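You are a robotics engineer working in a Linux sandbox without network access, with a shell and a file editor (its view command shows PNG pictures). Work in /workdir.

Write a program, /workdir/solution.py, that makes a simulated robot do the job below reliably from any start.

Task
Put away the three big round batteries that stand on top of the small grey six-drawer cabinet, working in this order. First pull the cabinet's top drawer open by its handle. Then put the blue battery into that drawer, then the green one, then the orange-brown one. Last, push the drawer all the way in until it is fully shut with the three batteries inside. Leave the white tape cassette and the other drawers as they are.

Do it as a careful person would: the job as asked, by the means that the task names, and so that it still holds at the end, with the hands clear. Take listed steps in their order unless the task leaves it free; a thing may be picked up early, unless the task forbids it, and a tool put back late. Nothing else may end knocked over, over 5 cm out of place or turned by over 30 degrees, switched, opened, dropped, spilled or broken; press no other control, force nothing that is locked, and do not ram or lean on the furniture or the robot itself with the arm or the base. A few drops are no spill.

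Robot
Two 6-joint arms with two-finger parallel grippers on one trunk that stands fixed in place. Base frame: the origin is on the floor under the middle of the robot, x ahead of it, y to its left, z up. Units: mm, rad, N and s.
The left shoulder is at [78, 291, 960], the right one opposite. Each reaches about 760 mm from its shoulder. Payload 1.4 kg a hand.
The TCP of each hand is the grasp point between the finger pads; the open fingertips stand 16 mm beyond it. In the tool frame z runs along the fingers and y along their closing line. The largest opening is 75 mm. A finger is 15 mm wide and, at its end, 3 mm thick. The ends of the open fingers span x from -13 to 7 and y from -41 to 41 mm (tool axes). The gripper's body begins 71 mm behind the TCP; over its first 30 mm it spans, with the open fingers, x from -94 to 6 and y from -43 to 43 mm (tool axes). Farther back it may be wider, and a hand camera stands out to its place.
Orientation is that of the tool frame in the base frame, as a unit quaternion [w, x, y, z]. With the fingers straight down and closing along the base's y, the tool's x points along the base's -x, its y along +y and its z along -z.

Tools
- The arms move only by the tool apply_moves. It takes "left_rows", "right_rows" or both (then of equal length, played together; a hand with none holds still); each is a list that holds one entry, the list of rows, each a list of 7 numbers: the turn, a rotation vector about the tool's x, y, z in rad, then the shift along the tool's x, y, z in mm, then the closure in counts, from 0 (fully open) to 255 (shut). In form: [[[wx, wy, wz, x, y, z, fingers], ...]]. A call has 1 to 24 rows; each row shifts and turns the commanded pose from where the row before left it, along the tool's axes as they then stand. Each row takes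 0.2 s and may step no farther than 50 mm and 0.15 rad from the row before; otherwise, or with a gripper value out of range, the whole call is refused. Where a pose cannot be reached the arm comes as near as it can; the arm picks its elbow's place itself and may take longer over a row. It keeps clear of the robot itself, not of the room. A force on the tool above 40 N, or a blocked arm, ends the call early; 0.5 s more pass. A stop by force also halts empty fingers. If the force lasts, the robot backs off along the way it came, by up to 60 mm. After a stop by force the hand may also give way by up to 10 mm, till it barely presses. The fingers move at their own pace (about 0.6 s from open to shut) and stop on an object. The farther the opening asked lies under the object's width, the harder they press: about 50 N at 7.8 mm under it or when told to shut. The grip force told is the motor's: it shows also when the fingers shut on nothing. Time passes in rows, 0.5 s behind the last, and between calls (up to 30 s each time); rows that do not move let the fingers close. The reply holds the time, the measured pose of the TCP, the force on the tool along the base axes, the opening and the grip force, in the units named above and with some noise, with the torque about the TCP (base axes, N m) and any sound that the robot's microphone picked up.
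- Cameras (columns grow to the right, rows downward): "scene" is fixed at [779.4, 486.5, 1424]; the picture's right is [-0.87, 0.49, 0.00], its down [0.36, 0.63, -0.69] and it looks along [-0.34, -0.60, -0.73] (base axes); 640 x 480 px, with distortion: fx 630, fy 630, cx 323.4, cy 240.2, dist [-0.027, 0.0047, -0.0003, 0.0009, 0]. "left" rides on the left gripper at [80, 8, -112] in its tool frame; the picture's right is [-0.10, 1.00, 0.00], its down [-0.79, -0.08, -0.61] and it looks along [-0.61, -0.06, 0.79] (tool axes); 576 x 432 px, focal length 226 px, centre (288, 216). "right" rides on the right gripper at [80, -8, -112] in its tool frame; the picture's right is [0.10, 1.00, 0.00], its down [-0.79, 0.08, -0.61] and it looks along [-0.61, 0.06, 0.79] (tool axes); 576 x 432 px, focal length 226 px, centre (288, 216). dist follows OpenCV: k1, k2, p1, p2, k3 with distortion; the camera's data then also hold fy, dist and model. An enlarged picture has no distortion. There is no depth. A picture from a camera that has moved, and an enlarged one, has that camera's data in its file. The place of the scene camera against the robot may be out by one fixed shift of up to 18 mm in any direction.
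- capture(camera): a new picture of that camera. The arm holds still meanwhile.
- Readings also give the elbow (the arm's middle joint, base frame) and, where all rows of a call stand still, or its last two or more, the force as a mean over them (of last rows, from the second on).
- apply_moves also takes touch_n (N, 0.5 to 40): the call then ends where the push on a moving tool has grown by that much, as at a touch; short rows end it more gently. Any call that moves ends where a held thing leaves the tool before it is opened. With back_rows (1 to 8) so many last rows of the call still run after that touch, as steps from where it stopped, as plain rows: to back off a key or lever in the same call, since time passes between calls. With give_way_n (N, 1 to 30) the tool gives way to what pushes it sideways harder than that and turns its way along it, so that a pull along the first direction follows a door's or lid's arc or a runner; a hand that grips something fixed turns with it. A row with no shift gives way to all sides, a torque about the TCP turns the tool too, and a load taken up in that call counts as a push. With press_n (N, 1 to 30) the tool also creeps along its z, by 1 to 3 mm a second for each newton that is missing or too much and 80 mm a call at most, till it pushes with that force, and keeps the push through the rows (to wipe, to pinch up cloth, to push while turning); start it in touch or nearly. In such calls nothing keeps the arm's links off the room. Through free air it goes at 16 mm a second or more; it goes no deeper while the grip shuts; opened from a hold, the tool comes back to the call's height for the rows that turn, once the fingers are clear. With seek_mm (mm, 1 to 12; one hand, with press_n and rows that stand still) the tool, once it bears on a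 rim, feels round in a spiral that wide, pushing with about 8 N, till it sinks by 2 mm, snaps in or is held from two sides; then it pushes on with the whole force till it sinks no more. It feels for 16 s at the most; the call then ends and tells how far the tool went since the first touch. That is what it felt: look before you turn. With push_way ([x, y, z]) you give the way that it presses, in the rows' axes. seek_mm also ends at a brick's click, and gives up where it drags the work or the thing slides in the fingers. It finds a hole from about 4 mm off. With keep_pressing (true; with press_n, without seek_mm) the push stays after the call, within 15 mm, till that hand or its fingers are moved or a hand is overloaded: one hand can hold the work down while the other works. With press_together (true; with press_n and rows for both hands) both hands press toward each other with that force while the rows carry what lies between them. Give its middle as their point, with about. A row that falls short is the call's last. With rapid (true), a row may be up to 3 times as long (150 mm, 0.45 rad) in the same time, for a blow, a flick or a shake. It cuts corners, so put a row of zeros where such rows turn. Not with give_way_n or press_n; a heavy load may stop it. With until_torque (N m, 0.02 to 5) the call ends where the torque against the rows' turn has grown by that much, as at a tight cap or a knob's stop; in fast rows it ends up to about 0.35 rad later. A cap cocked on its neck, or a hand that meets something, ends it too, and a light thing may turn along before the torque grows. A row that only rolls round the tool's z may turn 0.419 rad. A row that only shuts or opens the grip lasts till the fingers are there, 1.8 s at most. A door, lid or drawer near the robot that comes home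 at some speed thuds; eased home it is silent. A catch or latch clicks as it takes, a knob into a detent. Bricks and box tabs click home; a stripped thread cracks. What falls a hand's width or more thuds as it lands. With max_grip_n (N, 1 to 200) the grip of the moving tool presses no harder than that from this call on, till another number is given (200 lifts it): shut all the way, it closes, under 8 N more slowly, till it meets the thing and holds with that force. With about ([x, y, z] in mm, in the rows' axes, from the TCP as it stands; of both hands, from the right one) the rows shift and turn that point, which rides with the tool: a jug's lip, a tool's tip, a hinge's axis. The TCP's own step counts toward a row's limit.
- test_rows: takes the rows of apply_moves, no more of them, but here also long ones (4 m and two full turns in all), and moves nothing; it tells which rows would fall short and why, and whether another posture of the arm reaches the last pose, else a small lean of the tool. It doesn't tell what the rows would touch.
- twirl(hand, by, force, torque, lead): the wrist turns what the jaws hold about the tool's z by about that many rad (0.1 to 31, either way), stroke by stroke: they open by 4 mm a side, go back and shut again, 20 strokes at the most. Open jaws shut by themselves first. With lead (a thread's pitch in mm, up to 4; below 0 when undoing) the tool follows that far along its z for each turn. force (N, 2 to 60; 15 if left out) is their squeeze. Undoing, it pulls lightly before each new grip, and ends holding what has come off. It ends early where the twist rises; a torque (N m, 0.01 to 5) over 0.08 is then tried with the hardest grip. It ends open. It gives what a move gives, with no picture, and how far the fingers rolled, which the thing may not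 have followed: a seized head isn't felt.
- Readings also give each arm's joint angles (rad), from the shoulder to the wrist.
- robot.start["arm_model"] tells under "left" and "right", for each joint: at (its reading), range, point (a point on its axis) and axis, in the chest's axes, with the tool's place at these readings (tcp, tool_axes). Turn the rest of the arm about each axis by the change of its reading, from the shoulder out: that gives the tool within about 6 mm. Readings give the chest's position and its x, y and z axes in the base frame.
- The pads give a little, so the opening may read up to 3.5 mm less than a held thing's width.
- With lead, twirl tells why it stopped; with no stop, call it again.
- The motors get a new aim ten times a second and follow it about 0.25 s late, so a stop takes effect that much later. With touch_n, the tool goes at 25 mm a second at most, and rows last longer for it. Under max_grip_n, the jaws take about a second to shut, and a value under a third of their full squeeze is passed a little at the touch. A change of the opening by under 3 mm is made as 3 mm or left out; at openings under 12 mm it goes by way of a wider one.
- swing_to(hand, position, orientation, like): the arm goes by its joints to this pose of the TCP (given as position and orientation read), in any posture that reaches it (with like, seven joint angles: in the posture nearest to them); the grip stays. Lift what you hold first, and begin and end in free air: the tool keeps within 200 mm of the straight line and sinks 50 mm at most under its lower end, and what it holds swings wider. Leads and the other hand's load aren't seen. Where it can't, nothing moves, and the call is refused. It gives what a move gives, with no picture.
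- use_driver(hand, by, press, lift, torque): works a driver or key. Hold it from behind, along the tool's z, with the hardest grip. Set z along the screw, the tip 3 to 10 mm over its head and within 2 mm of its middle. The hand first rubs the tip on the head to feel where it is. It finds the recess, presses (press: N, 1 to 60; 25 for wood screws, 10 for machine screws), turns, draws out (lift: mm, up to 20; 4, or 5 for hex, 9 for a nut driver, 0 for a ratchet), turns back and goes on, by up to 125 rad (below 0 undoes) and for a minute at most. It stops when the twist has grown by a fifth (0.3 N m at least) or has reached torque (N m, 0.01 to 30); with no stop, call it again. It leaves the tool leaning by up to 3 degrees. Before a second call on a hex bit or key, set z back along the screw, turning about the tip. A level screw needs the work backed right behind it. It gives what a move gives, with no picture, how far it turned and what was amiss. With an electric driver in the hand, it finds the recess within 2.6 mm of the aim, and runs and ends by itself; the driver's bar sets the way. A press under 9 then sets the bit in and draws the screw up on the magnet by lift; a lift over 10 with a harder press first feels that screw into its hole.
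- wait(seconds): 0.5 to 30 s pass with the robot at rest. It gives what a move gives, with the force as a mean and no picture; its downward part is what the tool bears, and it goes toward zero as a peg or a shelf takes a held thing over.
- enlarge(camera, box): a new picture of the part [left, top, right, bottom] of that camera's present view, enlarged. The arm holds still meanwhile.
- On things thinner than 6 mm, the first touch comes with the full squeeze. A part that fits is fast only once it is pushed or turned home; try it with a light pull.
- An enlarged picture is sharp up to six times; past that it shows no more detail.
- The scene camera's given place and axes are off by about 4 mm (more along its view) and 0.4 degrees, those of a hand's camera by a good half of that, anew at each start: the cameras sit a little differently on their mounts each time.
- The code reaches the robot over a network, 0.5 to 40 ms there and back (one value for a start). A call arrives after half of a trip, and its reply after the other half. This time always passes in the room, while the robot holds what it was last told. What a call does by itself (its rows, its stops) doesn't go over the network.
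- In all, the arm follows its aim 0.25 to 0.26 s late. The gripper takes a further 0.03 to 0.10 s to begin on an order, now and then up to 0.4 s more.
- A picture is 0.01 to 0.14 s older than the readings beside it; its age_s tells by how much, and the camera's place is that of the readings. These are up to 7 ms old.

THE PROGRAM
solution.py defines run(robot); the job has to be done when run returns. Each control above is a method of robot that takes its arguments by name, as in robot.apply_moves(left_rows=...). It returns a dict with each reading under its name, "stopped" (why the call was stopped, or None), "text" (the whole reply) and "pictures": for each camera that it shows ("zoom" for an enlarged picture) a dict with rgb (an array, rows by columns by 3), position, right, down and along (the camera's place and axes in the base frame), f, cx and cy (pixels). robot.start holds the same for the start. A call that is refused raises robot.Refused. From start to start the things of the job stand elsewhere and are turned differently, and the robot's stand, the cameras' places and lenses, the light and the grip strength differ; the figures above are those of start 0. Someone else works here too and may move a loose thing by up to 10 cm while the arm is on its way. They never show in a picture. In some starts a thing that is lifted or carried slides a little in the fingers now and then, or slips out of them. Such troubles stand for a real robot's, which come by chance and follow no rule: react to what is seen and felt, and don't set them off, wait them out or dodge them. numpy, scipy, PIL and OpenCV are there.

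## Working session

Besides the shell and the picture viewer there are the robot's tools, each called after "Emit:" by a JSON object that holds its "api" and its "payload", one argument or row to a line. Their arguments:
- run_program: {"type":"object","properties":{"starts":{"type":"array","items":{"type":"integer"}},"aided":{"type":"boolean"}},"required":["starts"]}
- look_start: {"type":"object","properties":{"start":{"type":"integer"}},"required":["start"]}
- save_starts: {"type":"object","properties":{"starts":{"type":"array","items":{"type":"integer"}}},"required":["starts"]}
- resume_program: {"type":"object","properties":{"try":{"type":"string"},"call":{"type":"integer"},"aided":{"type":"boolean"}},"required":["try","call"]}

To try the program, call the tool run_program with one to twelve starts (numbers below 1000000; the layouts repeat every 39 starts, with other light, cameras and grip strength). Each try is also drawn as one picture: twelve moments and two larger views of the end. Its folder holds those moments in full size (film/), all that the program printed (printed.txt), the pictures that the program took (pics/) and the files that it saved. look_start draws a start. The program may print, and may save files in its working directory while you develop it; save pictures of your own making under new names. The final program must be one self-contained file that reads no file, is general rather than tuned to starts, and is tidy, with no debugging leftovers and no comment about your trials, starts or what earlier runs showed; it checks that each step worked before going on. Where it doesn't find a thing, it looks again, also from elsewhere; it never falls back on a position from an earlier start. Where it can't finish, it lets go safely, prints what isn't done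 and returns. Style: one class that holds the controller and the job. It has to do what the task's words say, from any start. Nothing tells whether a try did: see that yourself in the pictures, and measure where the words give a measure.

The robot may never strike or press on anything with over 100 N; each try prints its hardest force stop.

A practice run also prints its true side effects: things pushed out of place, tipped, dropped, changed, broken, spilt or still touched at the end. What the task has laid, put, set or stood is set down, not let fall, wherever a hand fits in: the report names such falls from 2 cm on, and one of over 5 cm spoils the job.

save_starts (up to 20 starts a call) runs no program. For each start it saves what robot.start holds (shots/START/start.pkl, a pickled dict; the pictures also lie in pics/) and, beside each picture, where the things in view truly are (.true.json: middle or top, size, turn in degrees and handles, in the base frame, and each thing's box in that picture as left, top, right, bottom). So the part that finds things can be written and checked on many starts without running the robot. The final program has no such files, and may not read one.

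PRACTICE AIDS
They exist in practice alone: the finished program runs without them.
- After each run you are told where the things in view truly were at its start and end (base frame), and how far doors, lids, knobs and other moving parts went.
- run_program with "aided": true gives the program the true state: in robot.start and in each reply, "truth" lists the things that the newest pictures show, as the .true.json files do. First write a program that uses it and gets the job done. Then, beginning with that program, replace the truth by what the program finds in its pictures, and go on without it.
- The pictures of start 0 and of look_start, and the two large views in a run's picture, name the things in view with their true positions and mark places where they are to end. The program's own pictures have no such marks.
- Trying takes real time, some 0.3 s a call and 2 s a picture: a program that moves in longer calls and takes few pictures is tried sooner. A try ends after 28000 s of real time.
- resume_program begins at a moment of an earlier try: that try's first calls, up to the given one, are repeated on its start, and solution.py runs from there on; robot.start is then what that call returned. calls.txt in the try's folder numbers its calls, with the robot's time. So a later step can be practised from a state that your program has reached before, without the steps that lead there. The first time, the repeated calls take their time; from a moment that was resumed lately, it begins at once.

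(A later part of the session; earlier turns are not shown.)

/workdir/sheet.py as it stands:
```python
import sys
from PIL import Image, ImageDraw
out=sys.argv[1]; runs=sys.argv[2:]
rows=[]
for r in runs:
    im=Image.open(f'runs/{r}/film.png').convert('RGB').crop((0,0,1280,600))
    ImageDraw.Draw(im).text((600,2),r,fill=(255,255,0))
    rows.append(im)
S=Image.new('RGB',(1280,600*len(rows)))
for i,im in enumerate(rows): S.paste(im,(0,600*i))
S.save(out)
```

View /workdir/v/s1.png

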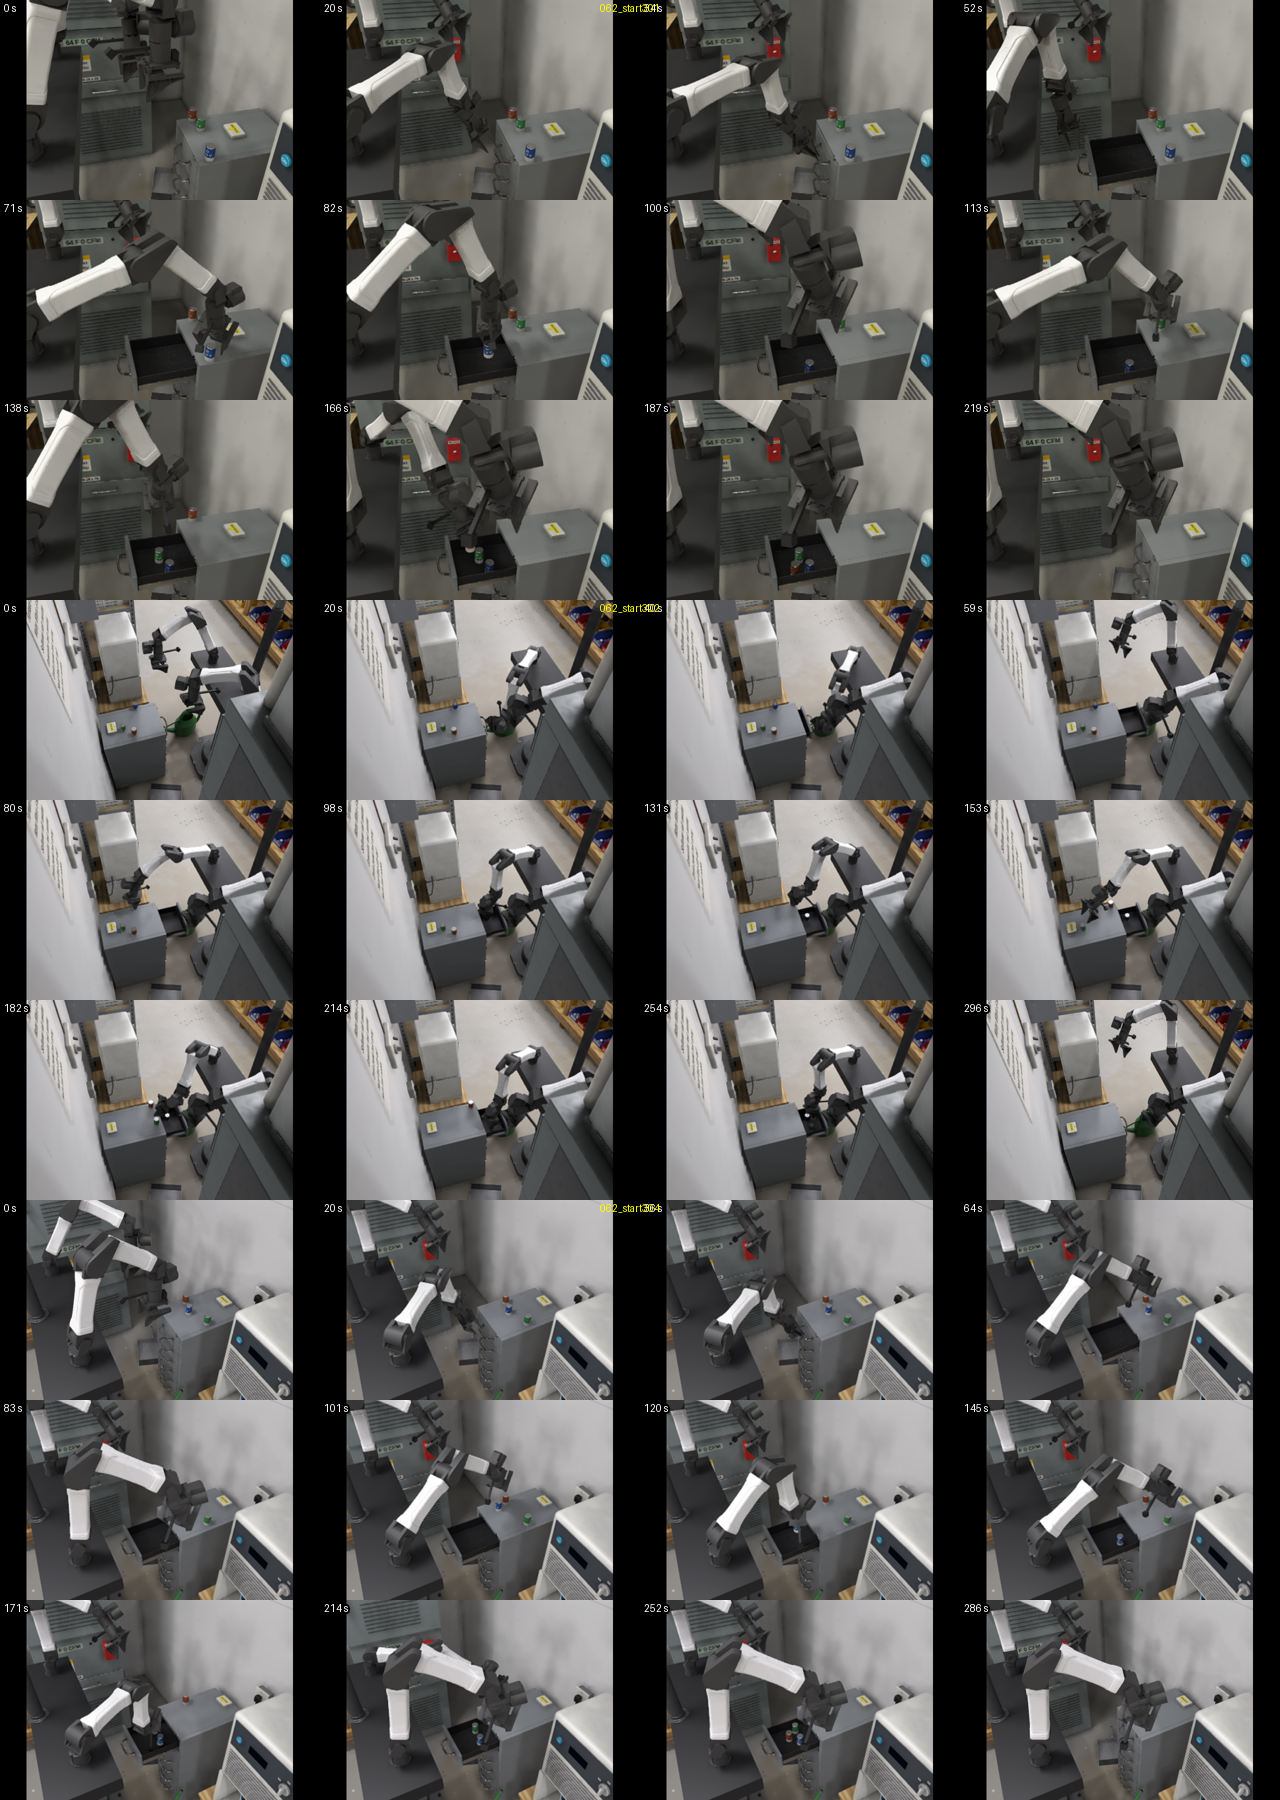

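View /workdir/v/s2.png

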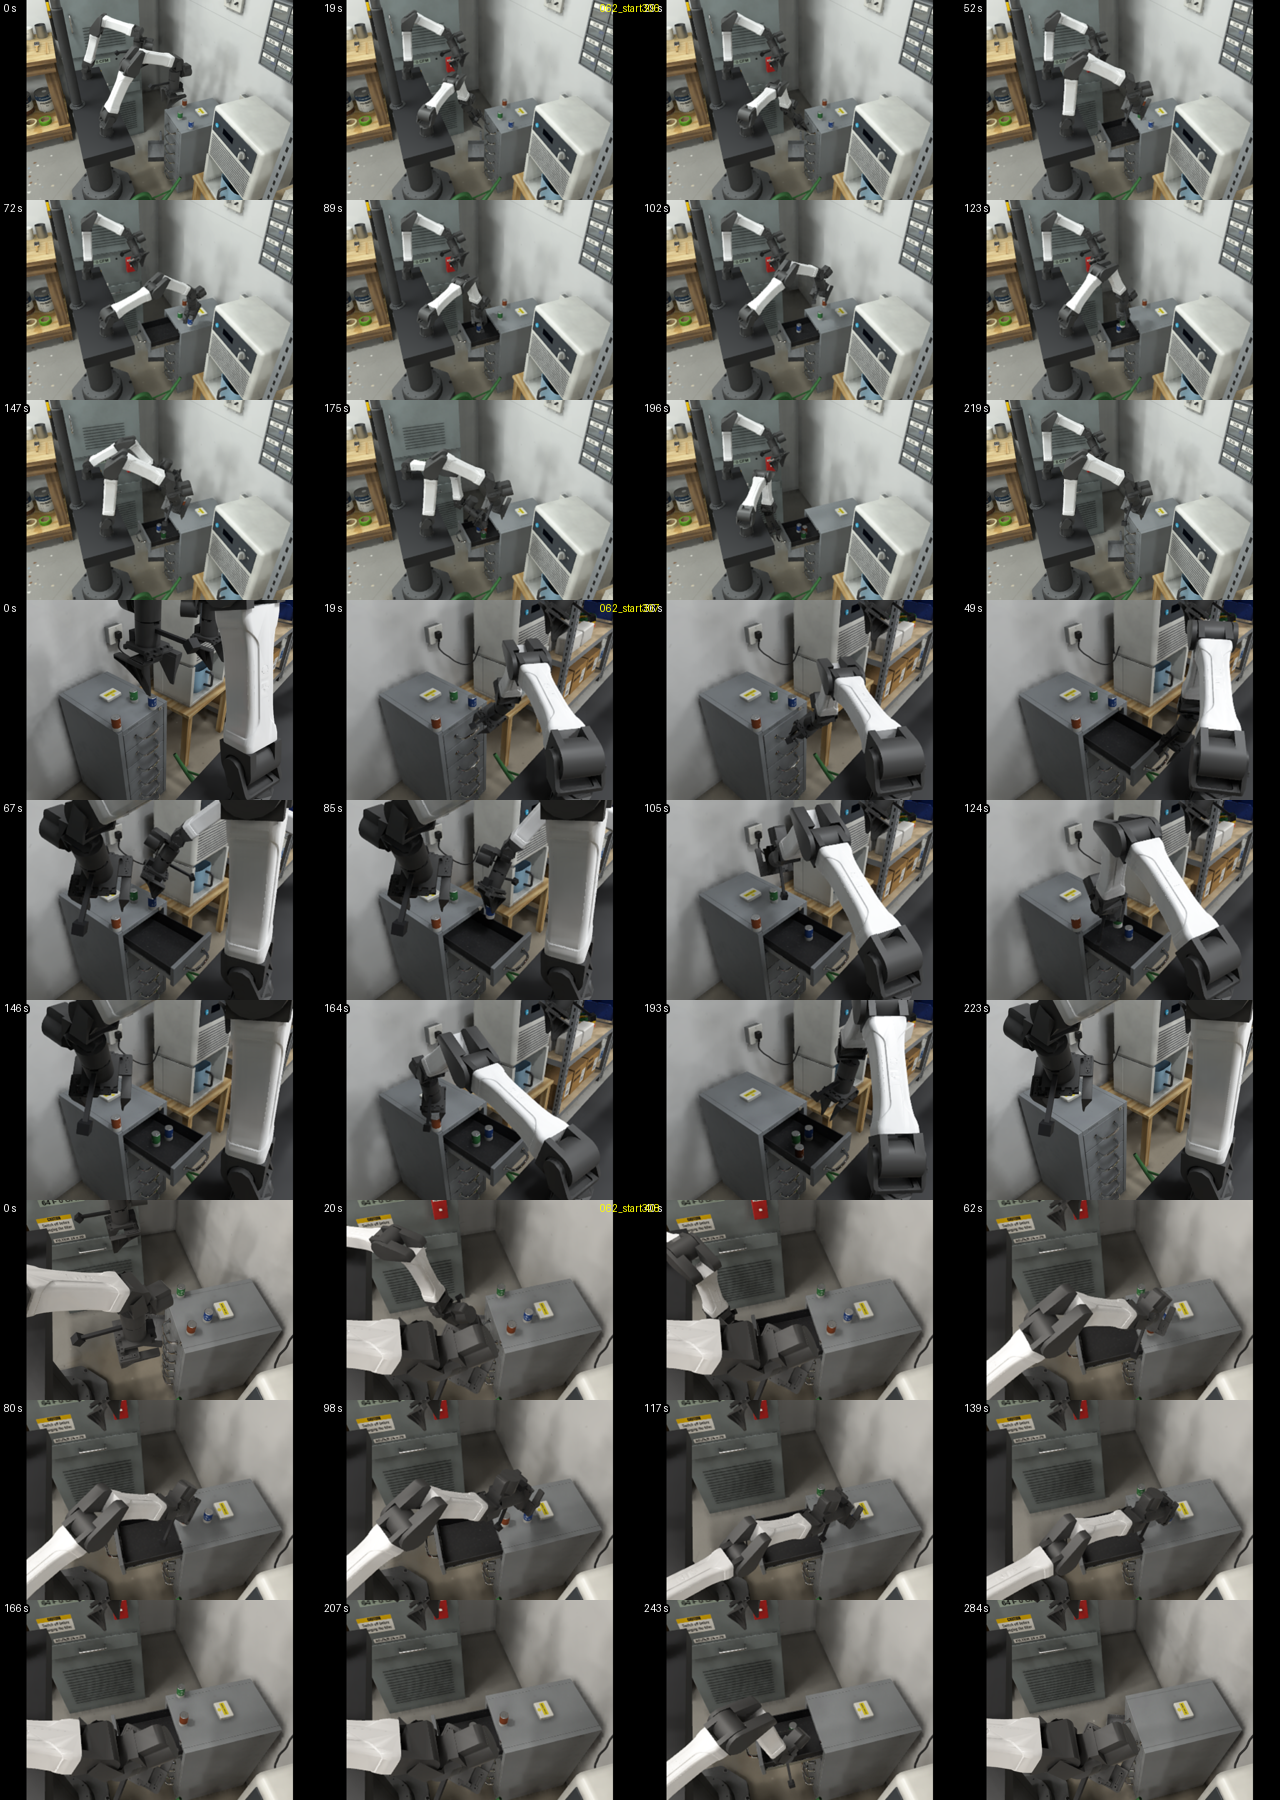

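View /workdir/v/s3.png

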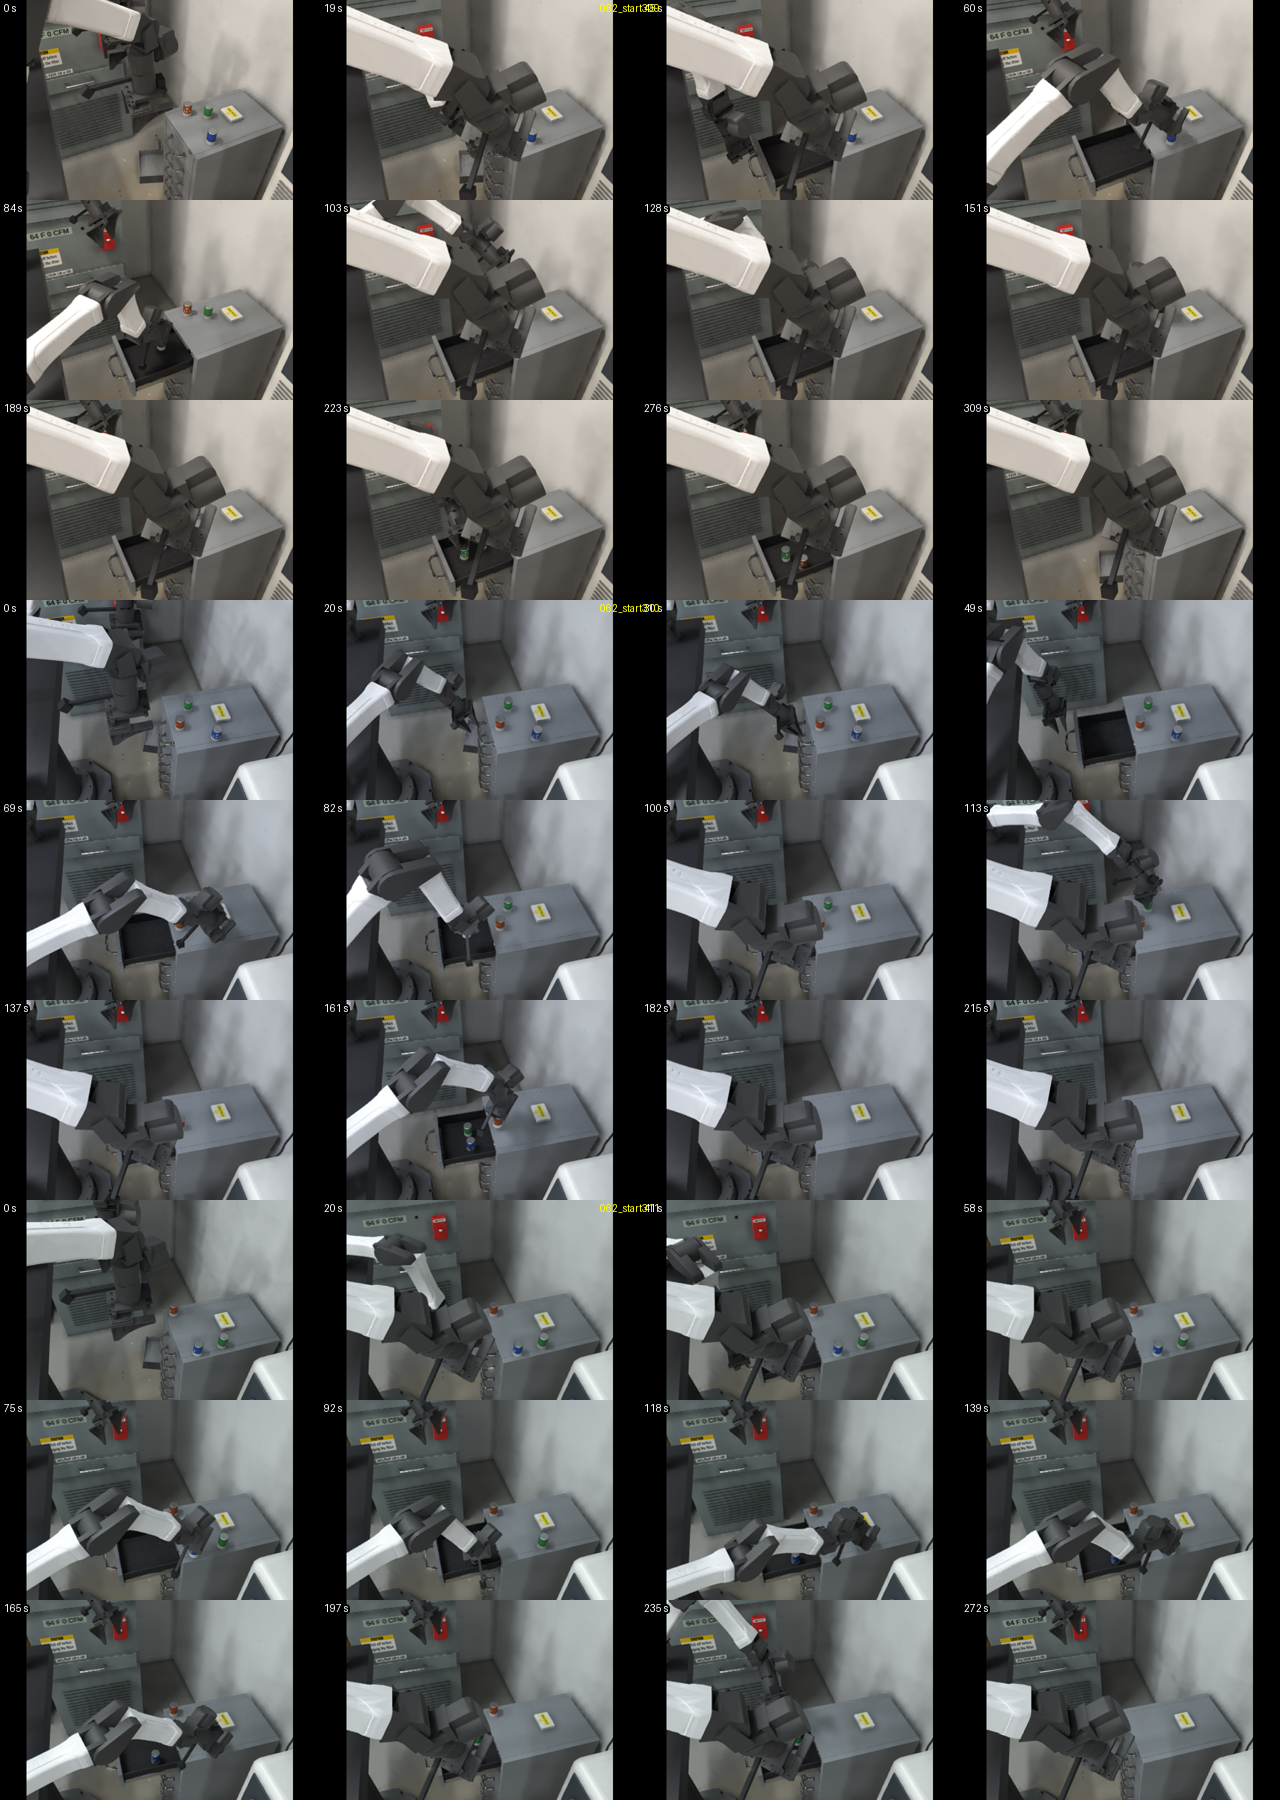

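Emit:
{"api": "run_program", "payload": {
  "starts": [312,313,314,315,316,317,318,319,320,321,322,323]
}}

```text
start 312: the program ran to its end; ended at 231 s after 180 calls; force stops 0; side effects: none; picture: runs/063_start312/film.png
truly, at the start (base frame, mm): top manuals cabinet drawer middle [648.0, -20.0, 537.0], slid to 0.0 (shut 0.0, open 315.0); d cell middle [665.0, -78.0, 650.0], turned -15.0 degrees; d cell middle [601.0, -27.0, 650.0], turned 171.0 degrees; d cell middle [549.0, 38.0, 650.0], turned 143.0 degrees; dehumidifier power button middle [562.0, -465.0, 920.0], slid to -0.0 (shut 0.0, open 4.0)
truly, at the end (base frame, mm): top manuals cabinet drawer middle [648.0, -20.0, 537.0], slid to 0.0 (shut 0.0, open 315.0); d cell middle [673.0, -67.0, 545.0], turned 65.0 degrees; d cell middle [687.0, 25.0, 545.0], turned 172.0 degrees; d cell middle [641.0, 10.0, 545.0], turned -162.0 degrees; dehumidifier power button middle [562.0, -465.0, 920.0], slid to -0.0 (shut 0.0, open 4.0); furnace burner door middle [248.0, 593.0, 1160.0], turned to 0.0 degrees (shut 0.0, open 100.0)
truly, parts that move: top manuals cabinet drawer slides from 0 (shut) to 315 (open) mm: 0 at the start, 0 to 222.1 on the way, 0 at the end; dehumidifier power button slides from 0 (shut) to 4 (open) mm: -0 at the start, -0 to -0 on the way, -0 at the end; furnace burner door turns from 0 (shut) to 100 (open) degrees: 0 at the start, 0 to 0 on the way, 0 at the end; second manuals cabinet drawer slides from 0 (shut) to 315 (open) mm: 0 at the start, 0 to 0 on the way, 0 at the end; third manuals cabinet drawer slides from 0 (shut) to 315 (open) mm: 0 at the start, 0 to 0 on the way, 0 at the end; fourth manuals cabinet drawer slides from 0 (shut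) to 315 (open) mm: 0 at the start, 0 to 0 on the way, 0 at the end; fifth manuals cabinet drawer slides from 0 (shut) to 315 (open) mm: 0 at the start, 0 to 0 on the way, 0 at the end; furnace service switch turns from 0 (shut) to 50 (open) degrees: 50 at the start, 50 to 50 on the way, 50 at the end
Done: open the top drawer.
Done: put the blue battery in.
Done: put the green battery in.
Done: put the orange-brown battery in.
Done: shut the drawer.

start 313: the program ran to its end; ended at 315 s after 251 calls; force stops 0; side effects: none; picture: runs/063_start313/film.png
truly, at the start (base frame, mm): top manuals cabinet drawer middle [698.0, -70.0, 537.0], slid to 0.0 (shut 0.0, open 315.0); d cell middle [789.0, -197.0, 650.0], turned 92.0 degrees; d cell middle [621.0, -68.0, 650.0], turned 101.0 degrees; d cell middle [632.0, 19.0, 650.0], turned 133.0 degrees; furnace service switch middle [475.0, 498.0, 780.0], turned to 50.0 degrees (shut 0.0, open 50.0)
truly, at the end (base frame, mm): top manuals cabinet drawer middle [698.0, -70.0, 537.0], slid to 0.0 (shut 0.0, open 315.0); d cell middle [690.0, -68.0, 545.0], turned -169.0 degrees; furnace service switch middle [475.0, 498.0, 780.0], turned to 50.0 degrees (shut 0.0, open 50.0); furnace burner door middle [298.0, 543.0, 1160.0], turned to 0.0 degrees (shut 0.0, open 100.0)
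truly, parts that move: top manuals cabinet drawer slides from 0 (shut) to 315 (open) mm: 0 at the start, 0 to 240.9 on the way, 0 at the end; furnace service switch turns from 0 (shut) to 50 (open) degrees: 50 at the start, 50 to 50 on the way, 50 at the end; dehumidifier power button slides from 0 (shut) to 4 (open) mm: -0 at the start, -0 to -0 on the way, -0 at the end; furnace burner door turns from 0 (shut) to 100 (open) degrees: 0 at the start, 0 to 0 on the way, 0 at the end; second manuals cabinet drawer slides from 0 (shut) to 315 (open) mm: 0 at the start, 0 to 0 on the way, 0 at the end; third manuals cabinet drawer slides from 0 (shut) to 315 (open) mm: 0 at the start, 0 to 0 on the way, 0 at the end; fourth manuals cabinet drawer slides from 0 (shut) to 315 (open) mm: 0 at the start, 0 to 0 on the way, 0 at the end; fifth manuals cabinet drawer slides from 0 (shut) to 315 (open) mm: 0 at the start, 0 to 0 on the way, 0 at the end
Done: open the top drawer.
Done: put the blue battery in.
Done: put the green battery in.
Done: put the orange-brown battery in.
Done: shut the drawer.

start 314: the program ran to its end; ended at 225 s after 170 calls; force stops 0; side effects: none; picture: runs/063_start314/film.png
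truly, at the start (base frame, mm): top manuals cabinet drawer middle [578.0, 338.0, 537.0], slid to 0.0 (shut 0.0, open 315.0); d cell middle [699.0, 334.0, 650.0], turned -75.0 degrees; d cell middle [656.0, 535.0, 650.0], turned -49.0 degrees; d cell middle [554.0, 392.0, 650.0], turned -119.0 degrees; furnace service switch middle [19.0, 582.0, 780.0], turned to 50.0 degrees (shut 0.0, open 50.0)
truly, at the end (base frame, mm): top manuals cabinet drawer middle [578.0, 338.0, 537.0], slid to 0.0 (shut 0.0, open 315.0); d cell middle [620.0, 386.0, 545.0], turned -111.0 degrees; d cell middle [551.0, 354.0, 545.0], turned -115.0 degrees; d cell middle [634.0, 327.0, 545.0], turned -174.0 degrees; furnace service switch middle [19.0, 582.0, 780.0], turned to 50.0 degrees (shut 0.0, open 50.0)
truly, parts that move: top manuals cabinet drawer slides from 0 (shut) to 315 (open) mm: 0 at the start, 0 to 245.1 on the way, 0 at the end; furnace service switch turns from 0 (shut) to 50 (open) degrees: 50 at the start, 50 to 50 on the way, 50 at the end; second manuals cabinet drawer slides from 0 (shut) to 315 (open) mm: 0 at the start, 0 to 0 on the way, 0 at the end; third manuals cabinet drawer slides from 0 (shut) to 315 (open) mm: 0 at the start, 0 to 0 on the way, 0 at the end; fourth manuals cabinet drawer slides from 0 (shut) to 315 (open) mm: 0 at the start, 0 to 0 on the way, 0 at the end; fifth manuals cabinet drawer slides from 0 (shut) to 315 (open) mm: 0 at the start, 0 to 0 on the way, 0 at the end
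Done: open the top drawer.
Done: put the blue battery in.
Done: put the green battery in.
Done: put the orange-brown battery in.
Done: shut the drawer.

start 315: the program ran to its end; ended at 219 s after 180 calls; force stops 0; side effects: none; picture: runs/063_start315/film.png
truly, at the start (base frame, mm): top manuals cabinet drawer middle [748.0, -20.0, 537.0], slid to 0.0 (shut 0.0, open 315.0); d cell middle [647.0, -50.0, 650.0], turned 157.0 degrees; d cell middle [709.0, -135.0, 650.0], turned -45.0 degrees; d cell middle [692.0, 32.0, 650.0], turned -157.0 degrees; dehumidifier power button middle [662.0, -465.0, 920.0], slid to -0.0 (shut 0.0, open 4.0)
truly, at the end (base frame, mm): top manuals cabinet drawer middle [747.0, -20.0, 537.0], slid to 0.2 (shut 0.0, open 315.0); d cell middle [812.0, 28.0, 545.0], turned 169.0 degrees; d cell middle [808.0, -31.0, 545.0], turned 1.0 degrees; d cell middle [739.0, 5.0, 545.0], turned 145.0 degrees; dehumidifier power button middle [662.0, -465.0, 920.0], slid to -0.0 (shut 0.0, open 4.0); furnace service switch middle [525.0, 548.0, 780.0], turned to 50.0 degrees (shut 0.0, open 50.0); furnace burner door middle [348.0, 593.0, 1160.0], turned to 0.0 degrees (shut 0.0, open 100.0)
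truly, parts that move: top manuals cabinet drawer slides from 0 (shut) to 315 (open) mm: 0 at the start, 0 to 245.1 on the way, 0.2 at the end; dehumidifier power button slides from 0 (shut) to 4 (open) mm: -0 at the start, -0 to -0 on the way, -0 at the end; furnace service switch turns from 0 (shut) to 50 (open) degrees: 50 at the start, 50 to 50 on the way, 50 at the end; furnace burner door turns from 0 (shut) to 100 (open) degrees: 0 at the start, 0 to 0 on the way, 0 at the end; second manuals cabinet drawer slides from 0 (shut) to 315 (open) mm: 0 at the start, 0 to 0 on the way, 0 at the end; third manuals cabinet drawer slides from 0 (shut) to 315 (open) mm: 0 at the start, 0 to 0 on the way, 0 at the end; fourth manuals cabinet drawer slides from 0 (shut) to 315 (open) mm: 0 at the start, 0 to 0 on the way, 0 at the end; fifth manuals cabinet drawer slides from 0 (shut) to 315 (open) mm: 0 at the start, 0 to 0 on the way, 0 at the end
Done: open the top drawer.
Done: put the blue battery in.
Done: put the green battery in.
Done: put the orange-brown battery in.
Done: shut the drawer.

start 316: the program ran to its end; ended at 227 s after 177 calls; force stops 0; side effects: none; picture: runs/063_start316/film.png
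truly, at the start (base frame, mm): top manuals cabinet drawer middle [698.0, -70.0, 537.0], slid to 0.0 (shut 0.0, open 315.0); d cell middle [686.0, -143.0, 650.0], turned 17.0 degrees; d cell middle [688.0, -67.0, 650.0], turned 143.0 degrees; d cell middle [595.0, -109.0, 650.0], turned -177.0 degrees; dehumidifier power button middle [612.0, -515.0, 920.0], slid to -0.0 (shut 0.0, open 4.0)
truly, at the end (base frame, mm): top manuals cabinet drawer middle [698.0, -70.0, 537.0], slid to 0.0 (shut 0.0, open 315.0); dehumidifier power button middle [612.0, -515.0, 920.0], slid to -0.0 (shut 0.0, open 4.0); furnace service switch middle [475.0, 498.0, 780.0], turned to 50.0 degrees (shut 0.0, open 50.0); furnace burner door middle [298.0, 543.0, 1160.0], turned to 0.0 degrees (shut 0.0, open 100.0)
truly, parts that move: top manuals cabinet drawer slides from 0 (shut) to 315 (open) mm: 0 at the start, 0 to 242.5 on the way, 0 at the end; dehumidifier power button slides from 0 (shut) to 4 (open) mm: -0 at the start, -0 to -0 on the way, -0 at the end; second manuals cabinet drawer slides from 0 (shut) to 315 (open) mm: 0 at the start, 0 to 0 on the way, 0 at the end; third manuals cabinet drawer slides from 0 (shut) to 315 (open) mm: 0 at the start, 0 to 0 on the way, 0 at the end; fourth manuals cabinet drawer slides from 0 (shut) to 315 (open) mm: 0 at the start, 0 to 0 on the way, 0 at the end; fifth manuals cabinet drawer slides from 0 (shut) to 315 (open) mm: 0 at the start, 0 to 0 on the way, 0 at the end; furnace service switch turns from 0 (shut) to 50 (open) degrees: 50 at the start, 50 to 50 on the way, 50 at the end; furnace burner door turns from 0 (shut) to 100 (open) degrees: 0 at the start, 0 to 0 on the way, 0 at the end
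Done: open the top drawer.
Done: put the blue battery in.
Done: put the green battery in.
Done: put the orange-brown battery in.
Done: shut the drawer.

start 317: the program ran to its end; ended at 217 s after 177 calls; force stops 0; side effects: none; picture: runs/063_start317/film.png
truly, at the start (base frame, mm): top manuals cabinet drawer middle [648.0, -20.0, 537.0], slid to 0.0 (shut 0.0, open 315.0); d cell middle [558.0, -90.0, 650.0], turned 136.0 degrees; d cell middle [625.0, -103.0, 650.0], turned 65.0 degrees; d cell middle [580.0, 94.0, 650.0], turned 145.0 degrees; dehumidifier power button middle [562.0, -465.0, 920.0], slid to -0.0 (shut 0.0, open 4.0)
truly, at the end (base frame, mm): top manuals cabinet drawer middle [647.0, -20.0, 537.0], slid to 0.2 (shut 0.0, open 315.0); d cell middle [677.0, 1.0, 545.0], turned 101.0 degrees; d cell middle [677.0, -57.0, 545.0], turned 95.0 degrees; d cell middle [701.0, 44.0, 531.0], turned 97.0 degrees; dehumidifier power button middle [562.0, -465.0, 920.0], slid to -0.0 (shut 0.0, open 4.0); humidity dial middle [555.0, -670.0, 912.0], turned to 70.0 degrees (shut 0.0, open 140.0); furnace burner door middle [248.0, 593.0, 1160.0], turned to 0.0 degrees (shut 0.0, open 100.0)
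truly, parts that move: top manuals cabinet drawer slides from 0 (shut) to 315 (open) mm: 0 at the start, 0 to 227.2 on the way, 0.2 at the end; dehumidifier power button slides from 0 (shut) to 4 (open) mm: -0 at the start, -0 to -0 on the way, -0 at the end; second manuals cabinet drawer slides from 0 (shut) to 315 (open) mm: 0 at the start, 0 to 0 on the way, 0 at the end; third manuals cabinet drawer slides from 0 (shut) to 315 (open) mm: 0 at the start, 0 to 0 on the way, 0 at the end; fourth manuals cabinet drawer slides from 0 (shut) to 315 (open) mm: 0 at the start, 0 to 0 on the way, 0 at the end; fifth manuals cabinet drawer slides from 0 (shut) to 315 (open) mm: 0 at the start, 0 to 0 on the way, 0 at the end; furnace service switch turns from 0 (shut) to 50 (open) degrees: 50 at the start, 50 to 50 on the way, 50 at the end; humidity dial turns from 0 (shut) to 140 (open) degrees: 70 at the start, 70 to 70 on the way, 70 at the end
Done: open the top drawer.
Done: put the blue battery in.
Done: put the green battery in.
An attempt was broken off: the left arm was stopped: stopped in row 7 (left hand): the held thing left the tool; the commanded pose is now the measured one.
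Done: put the orange-brown battery in.
Done: shut the drawer.

start 318: the program ran to its end; ended at 311 s after 252 calls; force stops 0; side effects: none; picture: runs/063_start318/film.png
truly, at the start (base frame, mm): top manuals cabinet drawer middle [748.0, 30.0, 537.0], slid to 0.0 (shut 0.0, open 315.0); d cell middle [656.0, -28.0, 650.0], turned 150.0 degrees; d cell middle [727.0, -1.0, 650.0], turned -89.0 degrees; d cell middle [675.0, 150.0, 650.0], turned 21.0 degrees; dehumidifier power button middle [662.0, -415.0, 920.0], slid to -0.0 (shut 0.0, open 4.0)
truly, at the end (base frame, mm): top manuals cabinet drawer middle [748.0, 30.0, 537.0], slid to 0.0 (shut 0.0, open 315.0); d cell middle [808.0, 75.0, 545.0], turned 166.0 degrees; d cell middle [812.0, 21.0, 545.0], turned -40.0 degrees; d cell middle [744.0, 60.0, 545.0], turned -19.0 degrees; furnace service switch middle [525.0, 598.0, 780.0], turned to 50.0 degrees (shut 0.0, open 50.0); furnace burner door middle [348.0, 643.0, 1160.0], turned to 0.0 degrees (shut 0.0, open 100.0); humidity dial middle [655.0, -620.0, 912.0], turned to 70.0 degrees (shut 0.0, open 140.0)
truly, parts that move: top manuals cabinet drawer slides from 0 (shut) to 315 (open) mm: 0 at the start, 0 to 242.9 on the way, 0 at the end; dehumidifier power button slides from 0 (shut) to 4 (open) mm: -0 at the start, -0 to -0 on the way, -0 at the end; furnace burner door turns from 0 (shut) to 100 (open) degrees: 0 at the start, 0 to 0 on the way, 0 at the end; second manuals cabinet drawer slides from 0 (shut) to 315 (open) mm: 0 at the start, 0 to 0 on the way, 0 at the end; third manuals cabinet drawer slides from 0 (shut) to 315 (open) mm: 0 at the start, 0 to 0 on the way, 0 at the end; fourth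 manuals cabinet drawer slides from 0 (shut) to 315 (open) mm: 0 at the start, 0 to 0 on the way, 0 at the end; humidity dial turns from 0 (shut) to 140 (open) degrees: 70 at the start, 70 to 70 on the way, 70 at the end; fifth manuals cabinet drawer slides from 0 (shut) to 315 (open) mm: 0 at the start, 0 to 0 on the way, 0 at the end
Done: open the top drawer.
Done: put the blue battery in.
Done: put the green battery in.
An attempt was broken off: the left arm was stopped: stopped in row 7 (left hand): the held thing left the tool; the commanded pose is now the measured one.
Done: put the orange-brown battery in.
Done: shut the drawer.

start 319: the program ran to its end; ended at 219 s after 178 calls; force stops 0; side effects: none; picture: runs/063_start319/film.png
truly, at the start (base frame, mm): top manuals cabinet drawer middle [648.0, -70.0, 537.0], slid to 0.0 (shut 0.0, open 315.0); d cell middle [685.0, -49.0, 650.0], turned 162.0 degrees; d cell middle [638.0, -165.0, 650.0], turned -44.0 degrees; d cell middle [555.0, -43.0, 650.0], turned 92.0 degrees; dehumidifier power button middle [562.0, -515.0, 920.0], slid to -0.0 (shut 0.0, open 4.0)
truly, at the end (base frame, mm): top manuals cabinet drawer middle [648.0, -70.0, 537.0], slid to 0.0 (shut 0.0, open 315.0); d cell middle [720.0, -22.0, 545.0], turned 173.0 degrees; dehumidifier power button middle [562.0, -515.0, 920.0], slid to -0.0 (shut 0.0, open 4.0); furnace burner door middle [248.0, 543.0, 1160.0], turned to 0.0 degrees (shut 0.0, open 100.0)
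truly, parts that move: top manuals cabinet drawer slides from 0 (shut) to 315 (open) mm: 0 at the start, 0 to 238 on the way, 0 at the end; dehumidifier power button slides from 0 (shut) to 4 (open) mm: -0 at the start, -0 to -0 on the way, -0 at the end; furnace burner door turns from 0 (shut) to 100 (open) degrees: 0 at the start, 0 to 0 on the way, 0 at the end; second manuals cabinet drawer slides from 0 (shut) to 315 (open) mm: 0 at the start, 0 to 0 on the way, 0 at the end; third manuals cabinet drawer slides from 0 (shut) to 315 (open) mm: 0 at the start, 0 to 0 on the way, 0 at the end; fourth manuals cabinet drawer slides from 0 (shut) to 315 (open) mm: 0 at the start, 0 to 0 on the way, 0 at the end; fifth manuals cabinet drawer slides from 0 (shut) to 315 (open) mm: 0 at the start, 0 to 0 on the way, 0 at the end; furnace service switch turns from 0 (shut) to 50 (open) degrees: 50 at the start, 50 to 50 on the way, 50 at the end
Done: open the top drawer.
Done: put the blue battery in.
Done: put the green battery in.
Done: put the orange-brown battery in.
Done: shut the drawer.

start 320: the program ran to its end; ended at 237 s after 193 calls; force stops 0; side effects: none; picture: runs/063_start320/film.png
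truly, at the start (base frame, mm): top manuals cabinet drawer middle [698.0, 30.0, 537.0], slid to 0.0 (shut 0.0, open 315.0); d cell middle [710.0, -65.0, 650.0], turned -7.0 degrees; d cell middle [624.0, 32.0, 650.0], turned 112.0 degrees; d cell middle [724.0, 58.0, 650.0], turned -40.0 degrees; dehumidifier power button middle [612.0, -415.0, 920.0], slid to -0.0 (shut 0.0, open 4.0)
truly, at the end (base frame, mm): top manuals cabinet drawer middle [698.0, 30.0, 537.0], slid to 0.0 (shut 0.0, open 315.0); d cell middle [754.0, 79.0, 545.0], turned 16.0 degrees; d cell middle [685.0, 9.0, 545.0], turned 72.0 degrees; d cell middle [681.0, 54.0, 545.0], turned -104.0 degrees; dehumidifier power button middle [612.0, -415.0, 920.0], slid to -0.0 (shut 0.0, open 4.0); furnace service switch middle [475.0, 598.0, 780.0], turned to 50.0 degrees (shut 0.0, open 50.0); furnace burner door middle [298.0, 643.0, 1160.0], turned to 0.0 degrees (shut 0.0, open 100.0)
truly, parts that move: top manuals cabinet drawer slides from 0 (shut) to 315 (open) mm: 0 at the start, 0 to 236.9 on the way, 0 at the end; dehumidifier power button slides from 0 (shut) to 4 (open) mm: -0 at the start, -0 to -0 on the way, -0 at the end; furnace service switch turns from 0 (shut) to 50 (open) degrees: 50 at the start, 50 to 50 on the way, 50 at the end; furnace burner door turns from 0 (shut) to 100 (open) degrees: 0 at the start, 0 to 0 on the way, 0 at the end; second manuals cabinet drawer slides from 0 (shut) to 315 (open) mm: 0 at the start, 0 to 0 on the way, 0 at the end; third manuals cabinet drawer slides from 0 (shut) to 315 (open) mm: 0 at the start, 0 to 0 on the way, 0 at the end; humidity dial turns from 0 (shut) to 140 (open) degrees: 70 at the start, 70 to 70 on the way,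 70 at the end; fourth manuals cabinet drawer slides from 0 (shut) to 315 (open) mm: 0 at the start, 0 to 0 on the way, 0 at the end
Done: open the top drawer.
Done: put the blue battery in.
Done: put the green battery in.
Done: put the orange-brown battery in.
Done: shut the drawer.

start 321: the program ran to its end; ended at 230 s after 176 calls; force stops 0; side effects: none; picture: runs/063_start321/film.png
truly, at the start (base frame, mm): top manuals cabinet drawer middle [543.0, 444.0, 537.0], slid to 0.0 (shut 0.0, open 315.0); d cell middle [573.0, 502.0, 650.0], turned 136.0 degrees; d cell middle [532.0, 551.0, 650.0], turned -142.0 degrees; d cell middle [489.0, 506.0, 650.0], turned 44.0 degrees; furnace service switch middle [-16.0, 688.0, 780.0], turned to 50.0 degrees (shut 0.0, open 50.0)
truly, at the end (base frame, mm): top manuals cabinet drawer middle [543.0, 444.0, 537.0], slid to 0.0 (shut 0.0, open 315.0); d cell middle [618.0, 436.0, 545.0], turned 100.0 degrees; d cell middle [539.0, 514.0, 545.0], turned 162.0 degrees; d cell middle [568.0, 427.0, 545.0], turned 42.0 degrees; furnace service switch middle [-16.0, 688.0, 780.0], turned to 50.0 degrees (shut 0.0, open 50.0)
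truly, parts that move: top manuals cabinet drawer slides from 0 (shut) to 315 (open) mm: 0 at the start, 0 to 247.4 on the way, 0 at the end; furnace service switch turns from 0 (shut) to 50 (open) degrees: 50 at the start, 50 to 50 on the way, 50 at the end; second manuals cabinet drawer slides from 0 (shut) to 315 (open) mm: 0 at the start, 0 to 0 on the way, 0 at the end; third manuals cabinet drawer slides from 0 (shut) to 315 (open) mm: 0 at the start, 0 to 0 on the way, 0 at the end; fourth manuals cabinet drawer slides from 0 (shut) to 315 (open) mm: 0 at the start, 0 to 0 on the way, 0 at the end; fifth manuals cabinet drawer slides from 0 (shut) to 315 (open) mm: 0 at the start, 0 to 0 on the way, 0 at the end; dehumidifier power button slides from 0 (shut) to 4 (open) mm: -0 at the start, -0 to -0 on the way, -0 at the end
Done: open the top drawer.
Done: put the blue battery in.
Done: put the green battery in.
Done: put the orange-brown battery in.
Done: shut the drawer.

start 322: the program ran to its end; ended at 275 s after 217 calls; force stops 0; side effects: none; picture: runs/063_start322/film.png
truly, at the start (base frame, mm): top manuals cabinet drawer middle [698.0, 30.0, 537.0], slid to 0.0 (shut 0.0, open 315.0); d cell middle [705.0, 6.0, 650.0], turned 174.0 degrees; d cell middle [758.0, -67.0, 650.0], turned 51.0 degrees; d cell middle [634.0, 66.0, 650.0], turned -134.0 degrees; dehumidifier power button middle [612.0, -415.0, 920.0], slid to -0.0 (shut 0.0, open 4.0)
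truly, at the end (base frame, mm): top manuals cabinet drawer middle [698.0, 30.0, 537.0], slid to 0.0 (shut 0.0, open 315.0); d cell middle [770.0, 79.0, 545.0], turned -176.0 degrees; d cell middle [741.0, 10.0, 545.0], turned 107.0 degrees; d cell middle [699.0, 66.0, 545.0], turned -173.0 degrees; furnace burner door middle [298.0, 643.0, 1160.0], turned to 0.0 degrees (shut 0.0, open 100.0)
truly, parts that move: top manuals cabinet drawer slides from 0 (shut) to 315 (open) mm: 0 at the start, 0 to 237 on the way, 0 at the end; dehumidifier power button slides from 0 (shut) to 4 (open) mm: -0 at the start, -0 to -0 on the way, -0 at the end; furnace service switch turns from 0 (shut) to 50 (open) degrees: 50 at the start, 50 to 50 on the way, 50 at the end; second manuals cabinet drawer slides from 0 (shut) to 315 (open) mm: 0 at the start, 0 to 0 on the way, 0 at the end; third manuals cabinet drawer slides from 0 (shut) to 315 (open) mm: 0 at the start, 0 to 0 on the way, 0 at the end; fourth manuals cabinet drawer slides from 0 (shut) to 315 (open) mm: 0 at the start, 0 to 0 on the way, 0 at the end; fifth manuals cabinet drawer slides from 0 (shut) to 315 (open) mm: 0 at the start, 0 to 0 on the way, 0 at the end; furnace burner door turns from 0 (shut) to 100 (open) degrees: 0 at the start, 0 to 0 on the way, 0 at the end
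Done: open the top drawer.
Done: put the blue battery in.
Done: put the green battery in.
Done: put the orange-brown battery in.
Done: shut the drawer.

start 323: the program ran to its end; ended at 467 s after 384 calls; force stops 0; side effects: none; picture: runs/063_start323/film.png
truly, at the start (base frame, mm): top manuals cabinet drawer middle [648.0, -70.0, 537.0], slid to 0.0 (shut 0.0, open 315.0); d cell middle [666.0, -43.0, 650.0], turned -78.0 degrees; d cell middle [637.0, 41.0, 650.0], turned -146.0 degrees; d cell middle [751.0, -75.0, 650.0], turned -161.0 degrees
truly, at the end (base frame, mm): top manuals cabinet drawer middle [648.0, -70.0, 537.0], slid to 0.0 (shut 0.0, open 315.0); d cell middle [716.0, -118.0, 545.0], turned -174.0 degrees; d cell middle [698.0, -58.0, 545.0], turned 168.0 degrees; dehumidifier power button middle [562.0, -515.0, 920.0], slid to -0.0 (shut 0.0, open 4.0); furnace service switch middle [425.0, 498.0, 780.0], turned to 50.0 degrees (shut 0.0, open 50.0); furnace burner door middle [248.0, 543.0, 1160.0], turned to 0.0 degrees (shut 0.0, open 100.0)
truly, parts that move: top manuals cabinet drawer slides from 0 (shut) to 315 (open) mm: 0 at the start, 0 to 234.6 on the way, 0 at the end; furnace burner door turns from 0 (shut) to 100 (open) degrees: 0 at the start, 0 to 0 on the way, 0 at the end; second manuals cabinet drawer slides from 0 (shut) to 315 (open) mm: 0 at the start, 0 to 0 on the way, 0 at the end; third manuals cabinet drawer slides from 0 (shut) to 315 (open) mm: 0 at the start, 0 to 0 on the way, 0 at the end; fourth manuals cabinet drawer slides from 0 (shut) to 315 (open) mm: 0 at the start, 0 to 0 on the way, 0 at the end; fifth manuals cabinet drawer slides from 0 (shut) to 315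 (open) mm: 0 at the start, 0 to 0 on the way, 0 at the end; furnace service switch turns from 0 (shut) to 50 (open) degrees: 50 at the start, 50 to 50 on the way, 50 at the end; dehumidifier power button slides from 0 (shut) to 4 (open) mm: -0 at the start, -0 to -0 on the way, -0 at the end
Done: open the top drawer.
Done: put the blue battery in.
Done: put the green battery in.
Done: put the orange-brown battery in.
Done: shut the drawer.
```

```bash
cd /workdir && python3 sheet.py v/s1.png 063_start313 063_start316 063_start319; python3 sheet.py v/s2.png 063_start323 063_start317 063_start318
```

```text
(no output)
```

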